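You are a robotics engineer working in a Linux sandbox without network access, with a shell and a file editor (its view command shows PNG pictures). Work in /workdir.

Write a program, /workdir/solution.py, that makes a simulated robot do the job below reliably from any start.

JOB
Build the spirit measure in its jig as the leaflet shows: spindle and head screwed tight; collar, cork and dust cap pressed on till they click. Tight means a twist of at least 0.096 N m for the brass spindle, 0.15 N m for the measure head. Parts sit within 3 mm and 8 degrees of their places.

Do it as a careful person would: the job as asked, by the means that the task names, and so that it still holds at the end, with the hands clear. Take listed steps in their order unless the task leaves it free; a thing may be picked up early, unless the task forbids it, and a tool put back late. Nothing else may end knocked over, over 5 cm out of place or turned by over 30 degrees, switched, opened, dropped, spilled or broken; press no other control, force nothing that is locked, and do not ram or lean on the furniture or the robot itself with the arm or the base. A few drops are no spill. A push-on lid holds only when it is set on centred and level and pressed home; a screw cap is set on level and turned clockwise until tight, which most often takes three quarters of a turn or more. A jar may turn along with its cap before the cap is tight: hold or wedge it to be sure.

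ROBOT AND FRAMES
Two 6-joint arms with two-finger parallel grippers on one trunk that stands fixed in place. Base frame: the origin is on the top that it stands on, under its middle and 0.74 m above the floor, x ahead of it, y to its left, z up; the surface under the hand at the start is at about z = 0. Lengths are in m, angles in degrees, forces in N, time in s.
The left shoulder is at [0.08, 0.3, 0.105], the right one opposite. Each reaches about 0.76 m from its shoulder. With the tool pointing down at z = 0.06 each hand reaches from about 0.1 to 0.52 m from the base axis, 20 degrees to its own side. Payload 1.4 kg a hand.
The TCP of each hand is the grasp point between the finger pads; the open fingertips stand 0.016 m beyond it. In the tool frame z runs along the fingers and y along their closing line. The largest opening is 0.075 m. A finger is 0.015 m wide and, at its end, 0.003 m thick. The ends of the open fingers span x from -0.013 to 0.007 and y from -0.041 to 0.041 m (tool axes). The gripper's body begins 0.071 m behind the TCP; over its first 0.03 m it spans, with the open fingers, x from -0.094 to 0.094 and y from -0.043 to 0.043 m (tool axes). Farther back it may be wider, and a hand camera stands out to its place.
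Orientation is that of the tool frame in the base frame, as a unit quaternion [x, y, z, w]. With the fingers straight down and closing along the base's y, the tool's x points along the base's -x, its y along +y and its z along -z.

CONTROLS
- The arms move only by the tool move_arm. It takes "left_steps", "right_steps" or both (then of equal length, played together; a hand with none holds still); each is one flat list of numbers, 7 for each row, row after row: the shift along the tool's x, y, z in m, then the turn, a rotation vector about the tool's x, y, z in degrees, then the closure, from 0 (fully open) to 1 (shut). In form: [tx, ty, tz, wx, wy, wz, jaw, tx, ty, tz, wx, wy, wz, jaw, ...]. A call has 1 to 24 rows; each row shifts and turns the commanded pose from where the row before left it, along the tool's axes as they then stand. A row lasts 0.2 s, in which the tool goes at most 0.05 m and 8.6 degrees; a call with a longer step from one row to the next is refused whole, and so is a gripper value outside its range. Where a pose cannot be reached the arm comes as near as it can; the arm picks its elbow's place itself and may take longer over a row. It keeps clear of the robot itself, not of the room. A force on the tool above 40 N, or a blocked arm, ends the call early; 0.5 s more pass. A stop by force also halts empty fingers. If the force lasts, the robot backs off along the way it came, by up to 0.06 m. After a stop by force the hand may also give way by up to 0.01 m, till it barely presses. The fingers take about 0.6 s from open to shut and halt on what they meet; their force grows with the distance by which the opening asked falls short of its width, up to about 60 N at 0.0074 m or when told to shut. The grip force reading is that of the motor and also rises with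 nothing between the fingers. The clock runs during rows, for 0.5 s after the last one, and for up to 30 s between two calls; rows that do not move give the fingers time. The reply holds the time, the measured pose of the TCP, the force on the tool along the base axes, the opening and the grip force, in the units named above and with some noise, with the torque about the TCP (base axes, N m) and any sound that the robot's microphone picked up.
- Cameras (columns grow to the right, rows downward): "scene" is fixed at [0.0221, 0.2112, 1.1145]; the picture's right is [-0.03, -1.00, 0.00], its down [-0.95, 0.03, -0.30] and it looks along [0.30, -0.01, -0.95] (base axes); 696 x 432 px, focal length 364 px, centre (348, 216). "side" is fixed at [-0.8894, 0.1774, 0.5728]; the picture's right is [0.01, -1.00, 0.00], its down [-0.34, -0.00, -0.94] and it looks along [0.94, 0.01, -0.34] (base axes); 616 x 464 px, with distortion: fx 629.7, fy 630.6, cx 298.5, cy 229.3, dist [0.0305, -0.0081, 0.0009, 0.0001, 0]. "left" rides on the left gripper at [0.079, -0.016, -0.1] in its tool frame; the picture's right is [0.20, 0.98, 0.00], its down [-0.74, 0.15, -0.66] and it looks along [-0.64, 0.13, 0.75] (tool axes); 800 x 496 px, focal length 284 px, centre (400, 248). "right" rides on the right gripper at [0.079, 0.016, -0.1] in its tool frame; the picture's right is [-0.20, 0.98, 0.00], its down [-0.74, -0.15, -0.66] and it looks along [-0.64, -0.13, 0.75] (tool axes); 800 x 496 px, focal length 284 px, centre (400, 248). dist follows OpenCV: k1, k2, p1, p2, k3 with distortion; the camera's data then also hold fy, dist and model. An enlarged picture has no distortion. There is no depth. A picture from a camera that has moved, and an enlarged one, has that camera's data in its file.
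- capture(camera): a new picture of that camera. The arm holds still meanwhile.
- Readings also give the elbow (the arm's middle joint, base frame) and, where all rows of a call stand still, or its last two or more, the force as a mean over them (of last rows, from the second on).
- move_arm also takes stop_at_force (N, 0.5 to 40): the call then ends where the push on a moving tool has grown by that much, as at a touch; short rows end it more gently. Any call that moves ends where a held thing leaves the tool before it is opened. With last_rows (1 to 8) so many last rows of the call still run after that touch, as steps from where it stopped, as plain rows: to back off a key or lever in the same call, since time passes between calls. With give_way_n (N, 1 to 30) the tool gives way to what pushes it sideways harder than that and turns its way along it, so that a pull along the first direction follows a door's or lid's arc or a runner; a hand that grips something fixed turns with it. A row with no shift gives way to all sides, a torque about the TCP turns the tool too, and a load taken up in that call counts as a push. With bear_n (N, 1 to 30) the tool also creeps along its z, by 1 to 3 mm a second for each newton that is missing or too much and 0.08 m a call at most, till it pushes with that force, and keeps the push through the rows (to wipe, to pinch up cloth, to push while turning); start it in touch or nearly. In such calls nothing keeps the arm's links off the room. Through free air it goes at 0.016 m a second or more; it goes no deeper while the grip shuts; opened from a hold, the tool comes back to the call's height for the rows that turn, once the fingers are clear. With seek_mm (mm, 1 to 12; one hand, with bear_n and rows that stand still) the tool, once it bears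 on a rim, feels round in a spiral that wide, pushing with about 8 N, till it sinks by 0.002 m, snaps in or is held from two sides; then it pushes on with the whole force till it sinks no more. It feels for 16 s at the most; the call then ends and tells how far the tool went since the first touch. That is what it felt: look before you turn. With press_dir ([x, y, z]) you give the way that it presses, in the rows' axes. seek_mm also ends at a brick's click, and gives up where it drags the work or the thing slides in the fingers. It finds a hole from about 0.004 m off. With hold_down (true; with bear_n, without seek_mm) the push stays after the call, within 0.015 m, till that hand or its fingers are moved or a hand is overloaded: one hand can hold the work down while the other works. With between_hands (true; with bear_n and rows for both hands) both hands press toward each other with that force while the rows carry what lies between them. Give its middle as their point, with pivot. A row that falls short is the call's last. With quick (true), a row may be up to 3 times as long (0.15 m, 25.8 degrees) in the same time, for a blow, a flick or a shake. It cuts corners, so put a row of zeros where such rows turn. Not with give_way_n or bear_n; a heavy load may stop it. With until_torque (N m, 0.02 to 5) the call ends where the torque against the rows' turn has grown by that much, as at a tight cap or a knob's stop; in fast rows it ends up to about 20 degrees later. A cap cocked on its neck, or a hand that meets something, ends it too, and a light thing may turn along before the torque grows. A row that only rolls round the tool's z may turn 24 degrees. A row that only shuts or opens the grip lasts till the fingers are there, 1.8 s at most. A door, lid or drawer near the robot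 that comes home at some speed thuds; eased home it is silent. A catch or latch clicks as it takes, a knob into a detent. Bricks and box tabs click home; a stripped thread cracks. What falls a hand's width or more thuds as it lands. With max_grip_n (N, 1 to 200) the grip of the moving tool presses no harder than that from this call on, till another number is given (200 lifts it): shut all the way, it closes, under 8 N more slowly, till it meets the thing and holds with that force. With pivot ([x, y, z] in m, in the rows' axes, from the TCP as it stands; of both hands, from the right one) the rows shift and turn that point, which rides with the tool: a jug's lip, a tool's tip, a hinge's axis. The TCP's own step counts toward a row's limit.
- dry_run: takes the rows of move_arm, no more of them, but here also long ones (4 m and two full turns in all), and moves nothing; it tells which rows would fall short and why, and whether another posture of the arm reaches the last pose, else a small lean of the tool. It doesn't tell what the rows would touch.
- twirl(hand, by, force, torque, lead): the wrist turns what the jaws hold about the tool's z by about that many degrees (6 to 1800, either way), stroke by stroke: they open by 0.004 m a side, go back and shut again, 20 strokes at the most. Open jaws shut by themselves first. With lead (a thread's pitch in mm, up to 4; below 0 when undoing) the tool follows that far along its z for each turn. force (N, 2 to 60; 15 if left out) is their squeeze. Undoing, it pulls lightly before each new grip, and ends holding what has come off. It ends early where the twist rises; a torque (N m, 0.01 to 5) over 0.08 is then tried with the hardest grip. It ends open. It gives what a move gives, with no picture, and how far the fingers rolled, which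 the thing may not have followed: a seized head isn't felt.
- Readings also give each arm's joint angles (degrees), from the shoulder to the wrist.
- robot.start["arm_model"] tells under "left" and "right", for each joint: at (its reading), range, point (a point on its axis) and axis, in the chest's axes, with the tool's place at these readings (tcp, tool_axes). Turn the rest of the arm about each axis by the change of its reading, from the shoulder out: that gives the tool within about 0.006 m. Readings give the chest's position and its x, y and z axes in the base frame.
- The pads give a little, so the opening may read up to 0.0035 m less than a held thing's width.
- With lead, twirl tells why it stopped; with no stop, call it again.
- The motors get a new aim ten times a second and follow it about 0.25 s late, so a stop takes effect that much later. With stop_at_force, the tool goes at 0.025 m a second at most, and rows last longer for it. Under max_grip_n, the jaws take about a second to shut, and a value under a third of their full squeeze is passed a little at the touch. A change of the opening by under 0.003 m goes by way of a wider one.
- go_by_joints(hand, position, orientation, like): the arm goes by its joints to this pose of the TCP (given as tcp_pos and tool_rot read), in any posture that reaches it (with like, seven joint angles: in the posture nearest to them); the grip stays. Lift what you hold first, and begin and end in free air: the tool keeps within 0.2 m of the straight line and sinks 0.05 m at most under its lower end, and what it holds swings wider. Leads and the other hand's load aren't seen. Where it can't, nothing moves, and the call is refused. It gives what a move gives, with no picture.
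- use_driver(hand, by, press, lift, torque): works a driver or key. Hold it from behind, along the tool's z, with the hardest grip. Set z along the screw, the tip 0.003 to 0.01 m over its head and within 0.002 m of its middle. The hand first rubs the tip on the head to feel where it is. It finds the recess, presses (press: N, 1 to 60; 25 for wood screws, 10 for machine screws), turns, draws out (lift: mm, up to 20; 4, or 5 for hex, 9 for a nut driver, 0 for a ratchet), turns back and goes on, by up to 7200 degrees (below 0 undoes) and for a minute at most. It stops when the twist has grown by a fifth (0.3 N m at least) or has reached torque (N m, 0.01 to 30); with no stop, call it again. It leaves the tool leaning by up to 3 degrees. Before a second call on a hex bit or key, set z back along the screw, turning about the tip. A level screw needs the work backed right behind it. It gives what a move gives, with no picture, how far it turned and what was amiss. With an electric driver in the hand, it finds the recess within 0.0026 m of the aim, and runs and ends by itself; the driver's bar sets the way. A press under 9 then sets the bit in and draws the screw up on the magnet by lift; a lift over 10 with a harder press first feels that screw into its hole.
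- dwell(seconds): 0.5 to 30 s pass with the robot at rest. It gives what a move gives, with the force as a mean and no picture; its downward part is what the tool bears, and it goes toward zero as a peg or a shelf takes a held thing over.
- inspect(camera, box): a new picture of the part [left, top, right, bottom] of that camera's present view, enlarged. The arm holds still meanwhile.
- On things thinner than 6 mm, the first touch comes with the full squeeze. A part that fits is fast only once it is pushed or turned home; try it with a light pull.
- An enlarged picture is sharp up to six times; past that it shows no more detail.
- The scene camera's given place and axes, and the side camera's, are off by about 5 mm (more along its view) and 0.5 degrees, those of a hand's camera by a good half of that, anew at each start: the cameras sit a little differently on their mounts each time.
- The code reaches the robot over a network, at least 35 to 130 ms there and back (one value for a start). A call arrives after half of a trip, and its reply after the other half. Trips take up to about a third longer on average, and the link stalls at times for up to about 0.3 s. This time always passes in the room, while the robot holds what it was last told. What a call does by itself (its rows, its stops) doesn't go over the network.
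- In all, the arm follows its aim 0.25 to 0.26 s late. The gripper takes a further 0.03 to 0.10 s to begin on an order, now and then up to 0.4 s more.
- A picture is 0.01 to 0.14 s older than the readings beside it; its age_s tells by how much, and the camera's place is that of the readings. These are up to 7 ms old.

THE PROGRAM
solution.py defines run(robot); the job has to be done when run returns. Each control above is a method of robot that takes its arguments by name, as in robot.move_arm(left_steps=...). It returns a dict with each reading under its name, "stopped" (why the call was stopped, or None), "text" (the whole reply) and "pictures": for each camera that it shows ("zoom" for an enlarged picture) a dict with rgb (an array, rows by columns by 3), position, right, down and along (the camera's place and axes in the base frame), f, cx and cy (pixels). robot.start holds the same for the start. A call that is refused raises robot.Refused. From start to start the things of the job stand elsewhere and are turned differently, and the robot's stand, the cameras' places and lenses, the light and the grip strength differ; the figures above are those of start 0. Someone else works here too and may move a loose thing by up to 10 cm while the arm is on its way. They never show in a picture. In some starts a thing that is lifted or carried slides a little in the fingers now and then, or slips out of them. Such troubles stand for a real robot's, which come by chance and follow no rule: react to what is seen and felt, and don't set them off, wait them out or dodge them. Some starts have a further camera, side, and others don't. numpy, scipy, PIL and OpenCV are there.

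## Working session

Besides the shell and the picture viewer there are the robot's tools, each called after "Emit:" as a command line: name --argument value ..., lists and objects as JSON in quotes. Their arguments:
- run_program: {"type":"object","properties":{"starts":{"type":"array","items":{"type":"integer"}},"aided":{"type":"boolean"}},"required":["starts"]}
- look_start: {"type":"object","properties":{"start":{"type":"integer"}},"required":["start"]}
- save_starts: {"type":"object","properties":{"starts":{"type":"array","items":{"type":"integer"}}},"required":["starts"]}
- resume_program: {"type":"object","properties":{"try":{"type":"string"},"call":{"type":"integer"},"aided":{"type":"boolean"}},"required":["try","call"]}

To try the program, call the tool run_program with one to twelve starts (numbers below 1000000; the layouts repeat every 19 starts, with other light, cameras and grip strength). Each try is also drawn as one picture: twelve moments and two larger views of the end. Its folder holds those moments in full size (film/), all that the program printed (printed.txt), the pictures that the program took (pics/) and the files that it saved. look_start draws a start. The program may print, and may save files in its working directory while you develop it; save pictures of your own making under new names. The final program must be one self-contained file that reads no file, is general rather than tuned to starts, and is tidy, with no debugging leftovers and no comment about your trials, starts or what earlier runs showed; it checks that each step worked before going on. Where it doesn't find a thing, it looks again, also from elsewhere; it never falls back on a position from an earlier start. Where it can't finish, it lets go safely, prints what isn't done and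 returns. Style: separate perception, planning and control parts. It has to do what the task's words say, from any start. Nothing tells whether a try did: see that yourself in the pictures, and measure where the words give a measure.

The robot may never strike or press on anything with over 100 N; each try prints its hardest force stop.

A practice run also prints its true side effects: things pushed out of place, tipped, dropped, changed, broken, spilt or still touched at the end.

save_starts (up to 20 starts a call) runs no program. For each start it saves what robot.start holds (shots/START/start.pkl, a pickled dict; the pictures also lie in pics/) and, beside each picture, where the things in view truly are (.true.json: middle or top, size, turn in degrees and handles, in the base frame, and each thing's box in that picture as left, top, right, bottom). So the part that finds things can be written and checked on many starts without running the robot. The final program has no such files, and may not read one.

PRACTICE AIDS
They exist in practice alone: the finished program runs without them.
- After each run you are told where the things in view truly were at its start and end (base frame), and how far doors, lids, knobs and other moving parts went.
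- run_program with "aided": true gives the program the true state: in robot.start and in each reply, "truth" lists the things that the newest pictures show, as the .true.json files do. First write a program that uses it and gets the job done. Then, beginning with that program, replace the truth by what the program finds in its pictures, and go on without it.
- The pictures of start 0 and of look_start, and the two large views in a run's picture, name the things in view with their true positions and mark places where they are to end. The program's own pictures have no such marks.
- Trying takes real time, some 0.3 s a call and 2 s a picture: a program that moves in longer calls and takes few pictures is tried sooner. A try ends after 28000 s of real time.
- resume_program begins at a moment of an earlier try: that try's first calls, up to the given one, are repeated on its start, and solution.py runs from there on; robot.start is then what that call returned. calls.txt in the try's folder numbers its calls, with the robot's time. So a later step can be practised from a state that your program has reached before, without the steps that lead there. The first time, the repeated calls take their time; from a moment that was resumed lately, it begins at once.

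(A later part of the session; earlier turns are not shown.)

```bash
cd /workdir && python - <<'EOF'
import re,glob,collections,numpy as np
D=collections.defaultdict(list)
for f in sorted(glob.glob('runs/01[34]_*/notes.txt')):
    L=open(f).read().split('\n')
    for i,l in enumerate(L):
        m=re.search(r'seat (\w+ \w+) ([\d.]+) \[(.*?)\] \[(.*?)\]',l)
        if m and i+1<len(L) and ('true' in L[i+1]) and not any('shut h' in x for x in L[i+1:i+2]):
            t=re.search(r'true \w+ \w+ \[(.*?)\] yaw \S+ tilt (\S+)',L[i+1])
            D[m.group(1)].append('%.2f/%.1f(%s)'%(float(m.group(2)),float(m.group(3).split()[2]),t and '%.0f'%(float(t.group(1).replace(',',' ').split()[0])*1000)))
for k,v in D.items(): print(k,' '.join(v))
EOF
grep -A1 "seat red" runs/014_start12/notes.txt | cut -c1-150
```

```text
push bar 0.69/20.4(20) 0.54/20.1(20) 0.58/19.9(20) 0.54/19.9(20) 0.64/20.1(20) 0.53/20.1(20) 0.57/19.9(20) 0.63/20.2(20) 0.64/21.0(20) 0.65/20.1(20) 0.69/19.6(20) 0.53/20.1(20) 0.67/20.1(20) 0.47/20.0(20) 0.57/20.0(20) 0.66/20.1(20)
return spring 0.73/34.1(34) 0.81/34.8(34) 0.82/32.9(34) 0.87/33.7(34) 0.84/35.0(34) 0.78/33.2(34) 0.81/34.3(34) 0.81/33.3(34) 0.69/33.6(34) 0.76/34.6(34) 0.85/33.1(34) 0.77/33.1(34) 0.89/34.4(34) 0.70/34.2(34) 0.80/33.5(34) 0.74/33.2(34)
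chrome housing 0.67/52.1(52) 0.69/52.4(52) 0.66/52.4(52) 0.69/51.9(52) 0.58/52.4(52) 0.58/51.9(52) 0.61/52.0(52) 0.51/52.0(52) 0.57/52.2(52) 0.60/52.4(52) 0.53/52.2(52) 0.47/52.1(52) 0.56/52.0(52) 0.66/52.0(52)
brass spindle 0.83/59.6(60) 0.84/59.2(60) 0.72/60.2(60) 0.79/61.0(60) 0.79/60.5(60) 0.88/59.7(60) 0.67/59.1(60) 0.71/59.7(60) 0.70/60.0(60) 0.76/59.4(60)
red seal 0.71/58.8(60) 0.65/58.6(60) 0.74/59.0(60) 0.78/58.9(60) 0.70/58.6(60) 0.73/58.6(60) 0.66/59.0(60) 0.68/58.7(60) 0.73/58.1(60) 0.75/58.8(60)
sight tube 0.69/63.8(65) 0.71/64.8(65) 0.71/64.8(65) 0.27/65.4(61) 0.69/64.7(65) 0.84/64.6(65) 0.61/63.3(65) 0.71/64.6(65) 0.61/63.7(65) 0.74/63.9(65)
green seal 0.93/98.3(98) 0.92/98.4(98) 0.94/98.0(98) 0.82/98.6(98) 0.93/97.7(98) 0.71/97.6(98) 0.92/98.0(98)
measure head 0.54/103.5(105) 0.61/104.9(105) 0.56/105.3(105)
copper collar 0.88/116.9(118) 0.90/117.5(118) 0.87/117.9(118)
tapered cork 0.85/127.2(130) 0.85/127.5(130) 0.74/129.2(130)
dust cap 0.87/156.1(158) 0.93/156.2(158) 0.92/157.1(158)
[111]   566 seat red seal 0.68 [ 0.01 -0.34 58.68] [-0.47 -0.55]
  566    true red seal [0.06, 0.065] yaw -60.00 tilt 0 [0.4, -0.166]
```

```bash
cd /workdir && ls -la . sol tmp | head -150 && wc -l sol/*.py && cat mk.sh
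```

```text
.:
total 160
drwxr-xr-x  9 agent agent   4096 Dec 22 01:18 .
drwxr-xr-x 22 root  root    4096 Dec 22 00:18 ..
-rwxr-xr-x  1 agent agent    199 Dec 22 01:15 mk.sh
drwxr-xr-x  2 agent agent   4096 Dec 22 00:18 pics
drwxr-xr-x 58 agent agent   4096 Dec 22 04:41 runs
drwxr-xr-x 40 agent agent   4096 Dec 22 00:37 shots
-rwxr-xr-x  1 agent agent    565 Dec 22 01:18 show.py
drwxr-xr-x  2 agent agent   4096 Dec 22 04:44 sol
-rw-r--r--  1 agent agent 113536 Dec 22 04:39 solution.py
drwxr-xr-x  2 agent agent   4096 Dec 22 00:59 src
drwxr-xr-x  3 agent agent   4096 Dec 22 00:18 start0
drwxr-xr-x  2 agent agent   4096 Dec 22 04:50 tmp

sol:
total 152
drwxr-xr-x 2 agent agent  4096 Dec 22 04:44 .
drwxr-xr-x 9 agent agent  4096 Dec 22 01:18 ..
-rw-r--r-- 1 agent agent  2356 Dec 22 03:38 a_base.py
-rw-r--r-- 1 agent agent  6948 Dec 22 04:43 b_shapes.py
-rw-r--r-- 1 agent agent 13247 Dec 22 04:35 c_things.py
-rw-r--r-- 1 agent agent  9252 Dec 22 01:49 d_edges.py
-rw-r--r-- 1 agent agent  8495 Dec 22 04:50 e_find.py
-rw-r--r-- 1 agent agent  4448 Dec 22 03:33 f_jig.py
-rw-r--r-- 1 agent agent  3392 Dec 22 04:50 f_parts.py
-rw-r--r-- 1 agent agent  4142 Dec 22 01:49 g_calib.py
-rw-r--r-- 1 agent agent 14215 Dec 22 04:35 h_plan.py
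-rw-r--r-- 1 agent agent  7178 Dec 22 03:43 i_carry.py
-rw-r--r-- 1 agent agent 14869 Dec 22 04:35 j_arm.py
-rw-r--r-- 1 agent agent  5613 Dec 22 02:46 l_survey.py
-rw-r--r-- 1 agent agent  5305 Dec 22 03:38 m_eyes.py
-rw-r--r-- 1 agent agent  2774 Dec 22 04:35 n_hands.py
-rw-r--r-- 1 agent agent 11785 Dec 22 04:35 o_fitter.py

tmp:
total 512724
drwxr-xr-x 2 agent agent      4096 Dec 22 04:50 .
drwxr-xr-x 9 agent agent      4096 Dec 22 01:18 ..
-rw-r--r-- 1 agent agent   2021931 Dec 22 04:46 a.png
-rw-r--r-- 1 agent agent    633191 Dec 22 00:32 b.png
-rw-r--r-- 1 agent agent  64457955 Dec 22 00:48 cal1.pkl
-rw-r--r-- 1 agent agent      1580 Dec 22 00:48 cal1.py
-rw-r--r-- 1 agent agent      2475 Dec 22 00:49 cal2.py
-rw-r--r-- 1 agent agent      1402 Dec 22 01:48 coil.py
-rw-r--r-- 1 agent agent      1175 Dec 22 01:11 col1.py
-rw-r--r-- 1 agent agent   1065643 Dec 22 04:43 colX.pkl
-rw-r--r-- 1 agent agent      2567 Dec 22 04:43 cols.py
-rw-r--r-- 1 agent agent       311 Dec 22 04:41 crops.py
-rw-r--r-- 1 agent agent       643 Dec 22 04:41 dataset.py
-rw-r--r-- 1 agent agent       915 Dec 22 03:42 dbg.py
-rw-r--r-- 1 agent agent 354132783 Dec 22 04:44 det.pkl
-rw-r--r-- 1 agent agent      1033 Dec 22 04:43 det1.py
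-rw-r--r-- 1 agent agent      1931 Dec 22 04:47 det2.py
-rw-r--r-- 1 agent agent       775 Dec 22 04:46 det3.py
-rw-r--r-- 1 agent agent       505 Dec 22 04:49 det4.py
-rw-r--r-- 1 agent agent      1540 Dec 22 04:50 det5.py
-rw-r--r-- 1 agent agent    267145 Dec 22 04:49 detR_scene.pkl
-rw-r--r-- 1 agent agent    226525 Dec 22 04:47 detR_wide.pkl
-rw-r--r-- 1 agent agent      3787 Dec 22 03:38 dev.py
-rw-r--r-- 1 agent agent         0 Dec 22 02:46 dev2.py
-rw-r--r-- 1 agent agent      1110 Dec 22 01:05 dims.py
-rw-r--r-- 1 agent agent      5702 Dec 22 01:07 dims2.py
-rw-r--r-- 1 agent agent   1362572 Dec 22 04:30 dryB.pkl
-rw-r--r-- 1 agent agent      1757 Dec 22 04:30 dry_an.py
-rw-r--r-- 1 agent agent      1394 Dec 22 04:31 dry_fit.py
-rw-r--r-- 1 agent agent      1845 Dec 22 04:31 dry_fit2.py
-rw-r--r-- 1 agent agent      2023 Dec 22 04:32 dry_fit3.py
-rw-r--r-- 1 agent agent     24027 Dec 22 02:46 e1.py
-rw-r--r-- 1 agent agent      2225 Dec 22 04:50 edit.py
-rw-r--r-- 1 agent agent      1131 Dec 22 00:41 exp1.py
-rw-r--r-- 1 agent agent      1949 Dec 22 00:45 exp2.py
-rw-r--r-- 1 agent agent      1584 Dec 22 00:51 exp3.py
-rw-r--r-- 1 agent agent       930 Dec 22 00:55 exp4.py
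-rw-r--r-- 1 agent agent      1703 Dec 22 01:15 fake.py
-rw-r--r-- 1 agent agent      3216 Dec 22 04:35 fake2.py
-rw-r--r-- 1 agent agent      1156 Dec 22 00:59 fing.py
-rw-r--r-- 1 agent agent      3402 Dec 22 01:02 fing2.py
-rw-r--r-- 1 agent agent       703 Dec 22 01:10 fing3.py
-rw-r--r-- 1 agent agent      1832 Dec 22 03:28 fit_test.py
-rw-r--r-- 1 agent agent      1129 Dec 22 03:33 fit_test2.py
-rw-r--r-- 1 agent agent      1948 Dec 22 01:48 fitdims.py
-rw-r--r-- 1 agent agent       908 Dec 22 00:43 fitkin.py
-rw-r--r-- 1 agent agent  92740372 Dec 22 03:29 fitset.pkl
-rwxr-xr-x 1 agent agent       645 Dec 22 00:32 grid.py
-rw-r--r-- 1 agent agent      1821 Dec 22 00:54 j1.py
-rw-r--r-- 1 agent agent      2312 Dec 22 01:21 jigdims.py
-rw-r--r-- 1 agent agent      7759 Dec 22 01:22 jigfits.pkl
-rw-r--r-- 1 agent agent      7051 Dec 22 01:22 jigfits2.pkl
-rw-r--r-- 1 agent agent      1214 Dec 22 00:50 kp.py
-rw-r--r-- 1 agent agent      1747 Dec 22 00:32 lay.py
-rw-r--r-- 1 agent agent      1054 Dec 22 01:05 lay2.py
-rw-r--r-- 1 agent agent     39846 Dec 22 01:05 layouts.pkl
-rw-r--r-- 1 agent agent       892 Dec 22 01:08 leaf.py
-rw-r--r-- 1 agent agent      1217 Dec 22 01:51 leaf_test.py
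-rw-r--r-- 1 agent agent      1606 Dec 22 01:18 lib.py
-rw-r--r-- 1 agent agent      1122 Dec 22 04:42 mkset.py
-rwxr-xr-x 1 agent agent       387 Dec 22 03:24 nv.sh
-rw-r--r-- 1 agent agent      2328 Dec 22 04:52 o1.txt
-rw-r--r-- 1 agent agent      2328 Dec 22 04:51 o2.txt
-rw-r--r-- 1 agent agent      1133 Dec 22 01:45 p1.py
-rw-r--r-- 1 agent agent      1926 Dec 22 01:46 p2.py
-rw-r--r-- 1 agent agent      1431 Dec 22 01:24 plan_test.py
-rw-r--r-- 1 agent agent       954 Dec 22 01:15 run_a.py
-rw-r--r-- 1 agent agent      3478 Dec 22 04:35 run_b.py
-rw-r--r-- 1 agent agent       575 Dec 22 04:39 run_c.py
-rw-r--r-- 1 agent agent      1951 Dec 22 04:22 run_dry.py
-rw-r--r-- 1 agent agent   1590958 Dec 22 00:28 scenes0.png
-rw-r--r-- 1 agent agent   1647571 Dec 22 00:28 scenes1.png
-rw-r--r-- 1 agent agent   1590639 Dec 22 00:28 scenes2.png
-rw-r--r-- 1 agent agent   1679418 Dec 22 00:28 scenes3.png
-rw-r--r-- 1 agent agent   1219023 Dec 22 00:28 scenes4.png
-rwxr-xr-x 1 agent agent       419 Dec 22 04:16 scr.sh
-rw-r--r-- 1 agent agent       625 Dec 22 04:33 scr2.py
-rw-r--r-- 1 agent agent       440 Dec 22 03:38 sub.py
-rw-r--r-- 1 agent agent       624 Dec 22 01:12 t1.py
-rw-r--r-- 1 agent agent       548 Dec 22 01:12 t2.py
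-rw-r--r-- 1 agent agent       658 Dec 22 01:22 t3.py
-rw-r--r-- 1 agent agent       508 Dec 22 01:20 t4.py
-rw-r--r-- 1 agent agent      1364 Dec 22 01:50 table_test.py
-rw-r--r-- 1 agent agent       844 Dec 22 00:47 v1.py
-rw-r--r-- 1 agent agent      1690 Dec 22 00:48 v2.py
-rw-r--r-- 1 agent agent       868 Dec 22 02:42 z.py
   100 sol/a_base.py
   127 sol/b_shapes.py
   266 sol/c_things.py
   184 sol/d_edges.py
   166 sol/e_find.py
    86 sol/f_jig.py
    60 sol/f_parts.py
    77 sol/g_calib.py
   276 sol/h_plan.py
   151 sol/i_carry.py
   292 sol/j_arm.py
   105 sol/l_survey.py
    93 sol/m_eyes.py
    61 sol/n_hands.py
   268 sol/o_fitter.py
  2312 total
#!/bin/sh
# usage: mk.sh extra files...   builds a development solution.py
cd /workdir; cat sol/[a-y]_*.py tmp/dev.py "$@" > solution.py; python -c "import ast;ast.parse(open('solution.py').read())"
```

```bash
cd /workdir && cat sol/a_base.py sol/b_shapes.py sol/c_things.py
```

```text
"""Builds the spirit measure in its jig.

The file has four parts: what is known of the things and the robot, perception, planning and
control. Lengths are in metres and angles in radians unless a name or a comment says otherwise.
"""
import re
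from dataclasses import dataclass

import cv2
import numpy as np
from scipy.linalg import block_diag
from scipy.optimize import least_squares, linear_sum_assignment
from scipy.spatial.transform import Rotation

MM = 1e-3
DEG = np.pi / 180
UP = np.array([0.0, 0.0, 1.0])


class Failure(Exception):
    """A step that did not work."""


class Stopped(Failure):
    """The robot has ended a move early."""


class Dropped(Failure):
    """The held part has left the fingers."""


# ======================================================================================
# Geometry
# ======================================================================================

def rot_x(a):
    c, s = np.cos(a), np.sin(a)
    return np.array([[1, 0, 0], [0, c, -s], [0, s, c]])


def rot_y(a):
    c, s = np.cos(a), np.sin(a)
    return np.array([[c, 0, s], [0, 1, 0], [-s, 0, c]])


def rot_z(a):
    c, s = np.cos(a), np.sin(a)
    return np.array([[c, -s, 0], [s, c, 0], [0, 0, 1]])


def frame(rotation=None, position=(0, 0, 0)):
    pose = np.eye(4)
    if rotation is not None:
        pose[:3, :3] = rotation
    pose[:3, 3] = position
    return pose


def upright(position, yaw=0.0):
    return frame(rot_z(yaw), position)


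def inverse(pose):
    back = pose[:3, :3].T
    return frame(back, -back @ pose[:3, 3])


def apply(pose, points):
    return np.asarray(points) @ pose[:3, :3].T + pose[:3, 3]


def shifted(pose, shift):
    return frame(pose[:3, :3], pose[:3, 3] + shift)


def twist(x):
    """The pose made of a shift x[:3] and a rotation vector x[3:]."""
    return frame(cv2.Rodrigues(np.array(x[3:6], float))[0], x[:3])


def untwist(pose):
    return np.r_[pose[:3, 3], Rotation.from_matrix(pose[:3, :3]).as_rotvec()]


def unit(v):
    return v / np.maximum(np.linalg.norm(v, axis=-1, keepdims=True), 1e-12)


def wrap(angle, period=2 * np.pi):
    return (angle + period / 2) % period - period / 2


def yaw_of(pose):
    return np.arctan2(pose[1, 0], pose[0, 0])


def lean_of(pose):
    """The angle between a pose's z and the vertical."""
    return np.arccos(np.clip(pose[2, 2], -1, 1))


class Shape:
    """A solid of revolution about z with an optional cross bar along x.

    The profile lists (radius, height, material of the face that follows) in mm, from the middle
    of the foot outward, up and back in. The bar is (half length, half width, bottom, top) in mm.
    creases numbers those corners of the profile that show as lines within one material, and
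    roughness tells by how many mm the outline in a picture may lie outside or inside the profile's.
    """
    CELL = 0.1 * MM

    def __init__(self, profile, bar=None, creases=(), roughness=0.1):
        self.corners = np.array([p[:2] for p in profile], float) * MM
        self.materials = [p[2] for p in profile]
        self.creases, self.roughness = creases, roughness * MM
        self.bar = None if bar is None else np.array(bar, float) * MM
        self.radius, self.height = self.corners.max(0)
        self.extent = self.radius if bar is None else self.bar[0]
        if bar is not None:
            x, y, bottom, top = self.bar
            self._bar_body = Prism([(x, y, bottom), (-x, y, bottom), (-x, -y, bottom), (x, -y, bottom)],
                                   UP * (top - bottom))
        along = unit(np.roll(self.corners, -1, 0) - self.corners)
        self.normals = np.stack([along[:, 1], -along[:, 0]], 1)
        cells = np.round(self.corners / self.CELL).astype(np.int32) + [0, 4]
        solid = np.zeros((cells[:, 1].max() + 5, cells[:, 0].max() + 5), np.uint8)
        cv2.fillPoly(solid, [cells], 1)
        self.core = cv2.erode(solid, np.ones((5, 5), np.uint8)) > 0

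    def width_above(self, height):
        """The greatest diameter from that height up."""
        rows = self.core[int(height / self.CELL) + 4:]
        return 2 * (np.flatnonzero(rows.any(0)).max() + 2) * self.CELL

    def skin(self, count=60):
        """Points spread evenly just under the surface, and the material at each."""
        steps = np.roll(self.corners, -1, 0) - self.corners
        areas = np.r_[0, np.cumsum(np.linalg.norm(steps, axis=1) * (2 * self.corners + steps)[:, 0] + 1e-12)]
        share, face = np.modf(np.interp((np.arange(count) + 0.5) / count * areas[-1], areas, np.arange(len(areas))))
        face, phi = face.astype(int), np.arange(count) * 2.4
        r, z = (self.corners[face] + steps[face] * share[:, None] - self.normals[face] * 0.9 * MM).T
        points, materials = np.stack([r * np.cos(phi), r * np.sin(phi), z], 1), np.array(self.materials)[face]
        if self.bar is not None:
            along = np.outer(np.linspace(-0.95, 0.95, count // 2), [self.extent, 0, 0]) + UP * self.bar[2:].mean()
            points, materials = np.vstack([points, along]), np.r_[materials, materials[:1].repeat(len(along))]
        return points, materials

    def contains(self, points):
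        rows = np.clip(points[..., 2] / self.CELL + 4.5, 0, self.core.shape[0] - 1).astype(int)
        radii = np.hypot(points[..., 0], points[..., 1]) / self.CELL + 0.5
        inside = self.core[rows, np.minimum(radii, self.core.shape[1] - 1).astype(int)]
        if self.bar is not None:
            half_length, half_width, bottom, top = self.bar + np.array([-1, -1, 1, -1]) * 0.2 * MM
            inside |= ((abs(points[..., 0]) < half_length) & (abs(points[..., 1]) < half_width)
                       & (points[..., 2] > bottom) & (points[..., 2] < top))
        return inside

    def outline(self, eye, spacing=1.0 * MM):
        """Points of the contours seen from the eye, with their tangents and outward directions."""
        pieces = self._rims(eye, spacing) + self._limbs(eye, spacing)
        if self.bar is not None:
            pieces += self._bar_body.edges(eye, 1.5 * spacing)
        return [np.vstack(column) for column in zip(*pieces)]

    def _rims(self, eye, spacing):
        pieces = []
        for i, (r, z) in enumerate(self.corners):
            before, after = self.normals[i - 1], self.normals[i]
            if r < 1 * MM:
                continue
            phi = np.linspace(0, 2 * np.pi, int(2 * np.pi * r / spacing), endpoint=False)
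            out = np.stack([np.cos(phi), np.sin(phi), 0 * phi], 1)
            points = out * r + UP * z
            facing = [((out * n[0] + UP * n[1]) * unit(eye - points)).sum(1) for n in (before, after)]
            convex = before[0] * after[1] - before[1] * after[0] > 0.01
            keep = convex & (facing[0] * facing[1] < 0)
            if self.materials[i - 1] != self.materials[i] or i in self.creases:
                keep |= (facing[0] > 0.1) & (facing[1] > 0.1)
            mean = before + after
            pieces.append((points[keep], np.cross(UP, out)[keep], (out * mean[0] + UP * mean[1])[keep]))
        return pieces

    def _limbs(self, eye, spacing):
        pieces = []
        for a, b, (nr, nz) in zip(self.corners, np.roll(self.corners, -1, 0), self.normals):
            count = int(np.linalg.norm(b - a) / spacing)
            if nr < 0.8 or count < 2:
                continue
            cosine = (a[0] - nz * (eye[2] - a[1]) / nr) / max(np.hypot(eye[0], eye[1]), 1e-6)
            if abs(cosine) >= 1:
                continue
            for side in (-1, 1):
                phi = np.arctan2(eye[1], eye[0]) + side * np.arccos(cosine)
                out = np.array([np.cos(phi), np.sin(phi), 0])
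                pieces.append(segment(out * a[0] + UP * a[1], out * b[0] + UP * b[1], out, count))
        return pieces


def segment(a, b, outward, count):
    """Evenly spread outline points between a and b."""
    t = (np.arange(count)[:, None] + 0.5) / count
    return a + (b - a) * t, np.tile(unit(b - a), (count, 1)), np.tile(outward, (count, 1))


class Prism:
    """A convex polygon swept along a vector."""

    def __init__(self, polygon, sweep):
        polygon = np.array(polygon, float)
        count, middle = len(polygon), polygon.mean(0) + sweep / 2
        following = np.roll(polygon, -1, 0)
        sides = unit(np.cross(following - polygon, sweep))
        sides *= np.sign(((polygon - middle) * sides).sum(1))[:, None]
        ends = np.tile(unit(sweep), (count, 1))
        self.starts = np.vstack([polygon, polygon + sweep, polygon])
        self.ends = np.vstack([following, following + sweep, polygon + sweep])
        self.normals = np.stack([np.vstack([sides, sides, sides]), np.vstack([-ends, ends, np.roll(sides, 1, 0)])])

    def edges(self, eye, spacing, creases=False):
        """The edges of its silhouette, and with creases also those between two faces in view."""
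        facing = (self.normals * unit(eye - self.starts)).sum(2)
        keep = (facing.prod(0) < 0) | (creases & (facing.min(0) > 0.15))
        pieces = []
        for a, b, outward in zip(self.starts[keep], self.ends[keep], self.normals.sum(0)[keep]):
            pieces.append(segment(a + 0.12 * (b - a), b - 0.12 * (b - a), outward,
                                  max(1, int(np.linalg.norm(b - a) / spacing))))
        return pieces

def ring(material, inner, outer, height, bevel, inner_bevel):
    return Shape([(r, z, material) for r, z in (
        (inner + inner_bevel, 0), (outer - bevel, 0), (outer, bevel), (outer, height - bevel),
        (outer - bevel, height), (inner + inner_bevel, height), (inner, height - inner_bevel),
        (inner, inner_bevel))])


def faces(material, *corners):
    return [(r, z, material) for r, z in corners]


SHAPES = {
    'push bar': Shape(faces('black', (0, 0), (11.2, 0), (12, .8), (12, 13.2), (11.2, 14))
                      + faces('steel', (6.5, 14), (6.5, 39.3), (5.8, 40), (2.9, 40), (2.9, 48.2), (2.1, 49), (0, 49)),
                      bar=(46, 5, 0, 8)),
    'return spring': Shape(faces('steel', (8, .2), (8.6, .2), (9.4, 1.2), (9.4, 16.8), (8.6, 17.8), (8, 17.8), (7.2, 16.8), (7.2, 1.2)),
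                           roughness=0.35),
    'chrome housing': Shape(faces('chrome', (7.1, 0), (23, 0), (24, 1), (24, 6.6), (24, 19.85), (22.85, 21), (21.65, 21),
                                  (20.65, 20), (20.65, 7.9), (8.1, 7.9), (7.1, 6.9)), creases=(3, 4, 6, 7, 8, 9, 10)),
    'brass spindle': Shape(faces('brass', (0, 0), (8.2, 0), (9, .8), (9, 9.2), (8.2, 10), (6, 10), (6, 43.2),
                                 (5.2, 44), (2.9, 44), (2.9, 52.2), (2.1, 53), (0, 53))),
    'red seal': ring('red', 14, 20, 5, .7, 1.2),
    'sight tube': ring('glass', 17.6, 20, 34, .7, .2),
    'green seal': ring('green', 6.7, 20, 5, .8, 1.1),
    'measure head': Shape(faces('black', (0, 0), (21.2, 0), (22, .8), (22, 11.2), (21.2, 12), (9, 12), (9, 23.4),
                                (8.2, 24.2), (6.5, 24.2), (6.5, 51.6), (5.9, 52.2))
                          + faces('steel', (5, 52.2), (5, 61.4), (4.4, 62), (0, 62))),
    'copper collar': ring('copper', 9.65, 19, 12, 1, .9),
    'tapered cork': Shape(faces('cork', (7.1, 0), (11.4, 0), (12, .6), (10, 27.4), (9.4, 28), (7.1, 28))),
    'dust cap': Shape(faces('yellow', (0, 0), (7.4, 0), (8, .6), (8, 13.2), (7.2, 14), (0, 14))),
}
REST_HEIGHT = 12 * MM


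@dataclass(frozen=True)
class Step:
    """How one part goes into the jig. Heights are those of its foot over the table, in mm."""
    action: str
    guide: str            # the part whose axis it follows
    entry: float          # where it first meets a close fit
    depth: float          # how far below that it has surely gone in
    seat: float
    grip: float           # the fingertips' height over its foot
    tilts: tuple          # of the tool, in degrees, best first
    turns: float = 0.0    # from the start of its thread to its seat
    twist: float = 0.0    # that makes it tight, in N m
    squeeze: float = 0.0  # for screwing it in or pressing it on, in N


STEPS = {
    'push bar': Step('set', 'jig', 31.3, 5, 20, 18, (10, 0, 20)),
    'return spring': Step('set', 'push bar', 60, 5, 34, 4, (10, 0, 20)),
    'chrome housing': Step('set', 'push bar', 60, 4.5, 52, 5, (10, 0, 20)),
    'brass spindle': Step('screw', 'push bar', 69, 1.5, 60, 22, (12, 5, 20), 6, 0.096, 60),
    'red seal': Step('let in', 'chrome housing', 73, 0, 60, 1.0, (10, 20, 0)),
    'sight tube': Step('set', 'chrome housing', 73, 4.5, 65, 14, (10, 0, 20)),
    'green seal': Step('set', 'brass spindle', 104, 2.8, 99, 1.0, (10, 20, 0)),
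    'measure head': Step('screw', 'brass spindle', 113, 2.8, 104, 3.5, (12, 18, 6, 24, 30), 3, 0.15, 40),
    'copper collar': Step('press', 'measure head', 128, 5, 116, 3.5, (12, 18, 24, 30), squeeze=38),
    'tapered cork': Step('press', 'measure head', 156, 5, 128, 5, (12, 18, 24, 30), squeeze=38),
    'dust cap': Step('press', 'measure head', 166, 4.5, 156, 4, (12, 18, 24, 30), squeeze=38),
}
PITCH = 1 * MM


class Jig:
    """The jig: a rounded plate with four bolts, and a block with four lugs and the pin on it."""
    roughness = 0.05 * MM
    HALF = np.array([65, 40]) * MM
    THICKNESS = 6 * MM
    ROUNDING = 1.9 * MM
    BOLT = np.array([55.1, 30.05, 9.1]) * MM
    BOLT_RADIUS = 5.1 * MM
    BLOCK = np.array([42, 15, 20.25]) * MM
    LUG_X = np.array([27.15, 36.85]) * MM
    LUG_Y = np.array([5.6, 7.3, 11.85]) * MM
    LUG_Z = np.array([27.5, 30]) * MM
    PIN = np.array([4, 2.8, 30.1, 31.25]) * MM
    TOP = 31 * MM

    def __init__(self, near_edges=False):
        """The plate's near edges merge with its shadow, so they are left out unless asked for."""
        self.near_edges, level = near_edges, self.BLOCK[2]
        corners = [np.array([x, y, 1]) for x in (-1, 1) for y in (-1, 1)]
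        hexagon = np.array([rot_z(k * np.pi / 3)[:, 0] for k in range(6)]) * self.BOLT_RADIUS
        self.bolts = [Prism(hexagon + self.BOLT * c, UP * (self.THICKNESS - self.BOLT[2])) for c in corners]
        (inner, bevel, outer), (shoulder, top) = self.LUG_Y, self.LUG_Z
        section = np.array([(self.LUG_X[0], y, z) for y, z in (
            (inner, level), (outer, level), (outer, top), (bevel, top), (inner, shoulder))])
        self.lugs = [Prism(section * c, c * [np.ptp(self.LUG_X), 0, 0]) for c in corners]
        radius, tip, shoulder, top = self.PIN / MM
        self.pin = Shape(faces('steel', (0, level / MM), (radius, level / MM), (radius, shoulder), (tip, top), (0, top)))

    def contains(self, points):
        x, y, z = np.moveaxis(points, -1, 0)
        x, y, margin = abs(x), abs(y), 0.3 * MM
        block = (x < self.BLOCK[0]) & (y < self.BLOCK[1]) & (z < self.BLOCK[2] - margin)
        lug = ((x > self.LUG_X[0] + margin) & (x < self.LUG_X[1] - margin) & (y < self.LUG_Y[2] - margin)
               & (z < self.LUG_Z[1] - margin) & (y - margin > np.interp(z, self.LUG_Z, self.LUG_Y[:2])))
        return block | lug | self.pin.contains(points)

    def outline(self, eye, spacing=1.0 * MM):
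        pieces = [self.pin.outline(eye, 0.6 * spacing)]
        for k in range(4):
            out = rot_z(k * np.pi / 2)[:, 0]
            along, distance, half = np.cross(UP, out), self.HALF[k % 2], self.HALF[1 - k % 2] - 3 * MM
            near = eye @ out > distance
            core = out * (distance - self.ROUNDING) + UP * (self.ROUNDING if near else self.THICKNESS - self.ROUNDING)
            normal = unit(np.cross(along, eye - core))
            normal *= np.sign(normal @ out)
            middle = core + normal * self.ROUNDING
            if self.near_edges or not near:
                pieces.append(segment(middle - along * half, middle + along * half, normal, int(half / spacing)))
        for bolt in self.bolts:
            pieces += bolt.edges(eye, 1.5 * spacing)
        for lug in self.lugs:
            pieces += lug.edges(eye, 2.0 * spacing, creases=True)
        return [np.vstack(column) for column in zip(*pieces)]


class Fingers:
    """The two finger blades in the tool frame, for a given opening."""
    EDGE = 6.5 * MM
    TIP = 14.5 * MM
    BACK = np.array([0, 27.1, 45, 58, 67, 72, 82]) * MM
    WIDTH = np.array([13.6, 36.5, 52, 75, 108, 108, 108]) * MM
    THICKNESS = np.array([3.03, 7.75, 15.2, 20.6, 24.3, 26.4, 30]) * MM

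    def __init__(self, opening):
        self.half = opening / 2

    def contains(self, points, margin=0.8 * MM):
        back, across, out = self.TIP - points[..., 2], self.EDGE - points[..., 0], abs(points[..., 1]) - self.half
        return ((back > -margin) & (across > -margin) & (out > -margin)
                & (across < np.interp(back, self.BACK, self.WIDTH) + 3 * margin)
                & (out < np.interp(back, self.BACK, self.THICKNESS) + margin))


class FingerEdges(Fingers):
    """Those edges of the blades that the hand's own camera sees against the room."""
    roughness = 0.01 * MM

    def contains(self, points, margin=0.0):
        return np.zeros(points.shape[:-1], bool)

    def outline(self, eye, spacing=1.0 * MM):
        pieces = []
        for side in (-1, 1):
            def point(across, out, back):
                return np.array([self.EDGE - across, side * (self.half + out), self.TIP - back])
            outward = np.array([0, side, 0.0])
            ridge = [point(0, self.THICKNESS[k], self.BACK[k]) for k in range(3)]
            heel = point(self.WIDTH[0], 0, 0)
            pieces += [segment(ridge[0], ridge[1], outward, 20), segment(ridge[1], ridge[2], outward, 14),
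                       segment(heel, point(43 * MM, 1.3 * MM, 35 * MM), -outward, 20),
                       segment(point(3 * MM, 0, 0), point(11 * MM, 0, 0), -outward, 8),
                       segment(point(0, 0.8 * MM, 0), point(0, 2.2 * MM, 0), UP, 4)]
        return [np.vstack(column) for column in zip(*pieces)]


class Group:
    """Several (shape, pose) bodies taken as one rigid body."""
    roughness = 0.05 * MM

    def __init__(self, bodies):
        self.bodies = list(bodies)

    def contains(self, points):
        return np.any([shape.contains(apply(inverse(pose), points)) for shape, pose in self.bodies], 0)

    def outline(self, eye, spacing=1.0 * MM):
        pieces = []
        for shape, pose in self.bodies:
            points, tangents, outward = shape.outline(apply(inverse(pose), eye), spacing)
            pieces.append((apply(pose, points), tangents @ pose[:3, :3].T, outward @ pose[:3, :3].T))
        return [np.vstack(column) for column in zip(*pieces)]


# ======================================================================================
# The arms' kinematics. Joints: yaw, shoulder, elbow, wrist pitch, wrist yaw, roll.
# ======================================================================================

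SIDES = {'left': 1.0, 'right': -1.0}
LINKS = np.array([[0.02, 0, 0], [0, 0, 0.264], [-0.06, 0, 0.245], [0, 0, 0.0736], [0, 0, 0], [0.044, 0, 0.1667]])
TURNS = (rot_z, rot_y, rot_y, rot_y, rot_x, rot_z)
AXES = (2, 1, 1, 1, 0, 2)
LOWEST = np.array([-143, -83, 26, -84, -84, -113]) * DEG
HIGHEST = np.array([143, 113, 170, 84, 84, 113]) * DEG
MASSES = np.array([0, 1.24, 0.85, 0.46, 0.35, 0.9])
MASS_CENTRES = np.array([[0, 0, 0], [0, 0, 0.13], [-0.055, 0, 0.12], [-0.02, 0, 0.06], [0, 0, 0], [0.01, 0, 0.08]])
STIFFNESS = np.array([80, 80, 80, 10, 10, 10.0])
FULL_OPENING = 75 * MM
FINGERTIP = 16 * MM


def arm_base(hand):
    return np.array([0.06, 0.3 * SIDES[hand], 0.105])


def tool_pose(position, heading, tilt):
    """A pose whose fingers close level and lean from straight down toward the heading."""
    return frame(rot_z(heading) @ rot_y(np.pi - tilt), position)


def heading_and_tilt(pose):
    heading = np.arctan2(-pose[0, 1], pose[1, 1])
    return heading, np.arctan2(pose[:3, 2] @ rot_z(heading)[:, 0], -pose[2, 2])


class Chain:
    """An arm at given joint angles: its joints' places and axes, and the tool's pose."""

    def __init__(self, hand, joints):
        rotation, point = np.eye(3), arm_base(hand)
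        self.points, self.axes, self.centres = np.zeros((3, 6, 3))
        for k in range(6):
            rotation = rotation @ TURNS[k](joints[k])
            self.points[k], self.axes[k] = point, rotation[:, AXES[k]]
            self.centres[k] = point + rotation @ MASS_CENTRES[k]
            point = point + rotation @ LINKS[k]
        self.tool = frame(rotation, point)

    def jacobian(self, point=None):
        point = self.tool[:3, 3] if point is None else point
        return np.hstack([np.cross(self.axes, point - self.points), self.axes]).T

    def gravity_torques(self):
        mass = np.cumsum(MASSES[::-1])[::-1, None]
        moment = np.cumsum((MASSES[:, None] * self.centres)[::-1], 0)[::-1]
        return (np.cross(moment - mass * self.points, -9.81 * UP) * self.axes).sum(1)


def joints_for(hand, pose):
    """The joint angles that put the tool at the pose, or None if it is too far or too near."""
    wrist = pose[:3, 3] - pose[:3, :3] @ LINKS[5] - arm_base(hand)
    yaw = np.arctan2(wrist[1], wrist[0])
    turn = rot_z(-yaw) @ pose[:3, :3]
    pitch = np.arctan2(turn[0, 2], turn[2, 2]) % (2 * np.pi)
    x = np.hypot(wrist[0], wrist[1]) - LINKS[0, 0] - LINKS[3, 2] * np.sin(pitch)
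    z = wrist[2] - LINKS[3, 2] * np.cos(pitch)
    upper, fore = LINKS[1, 2], np.linalg.norm(LINKS[2])
    cosine = (x * x + z * z - upper ** 2 - fore ** 2) / (2 * upper * fore)
    if abs(cosine) > 1:
        return None
    bend = np.arccos(cosine)
    shoulder = np.arctan2(x, z) - np.arctan2(fore * np.sin(bend), upper + fore * cosine)
    elbow = bend + np.arctan2(-LINKS[2, 0], LINKS[2, 2])
    return np.array([yaw, shoulder, elbow, pitch - shoulder - elbow, -np.arcsin(turn[1, 2]),
                     np.arctan2(turn[1, 0], turn[1, 1])])


def read_pose(hand, reading):
    return frame(Rotation.from_quat(reading[hand + '_tool_rot']).as_matrix(), reading[hand + '_tcp_pos'])


def read_joints(hand, reading):
    """The motors' angles, sharpened by the tool pose that is read along with them."""
    q, side = np.radians(reading[hand + '_joint angles']), SIDES[hand]
    joints = np.array([-side * q[0], q[1], q[3], q[4], -side * (q[5] - np.pi / 2), -side * q[6]])
    chain, pose = Chain(hand, joints), read_pose(hand, reading)
    weights = np.repeat([1 / (0.1 * MM), 1 / 6e-4], 3)
    miss = np.r_[pose[:3, 3] - chain.tool[:3, 3], untwist(pose @ inverse(chain.tool))[3:]]
    system = np.vstack([chain.jacobian() * weights[:, None], np.eye(6) / 5e-4])
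    return joints + np.linalg.lstsq(system, np.r_[miss * weights, np.zeros(6)], rcond=None)[0]
```

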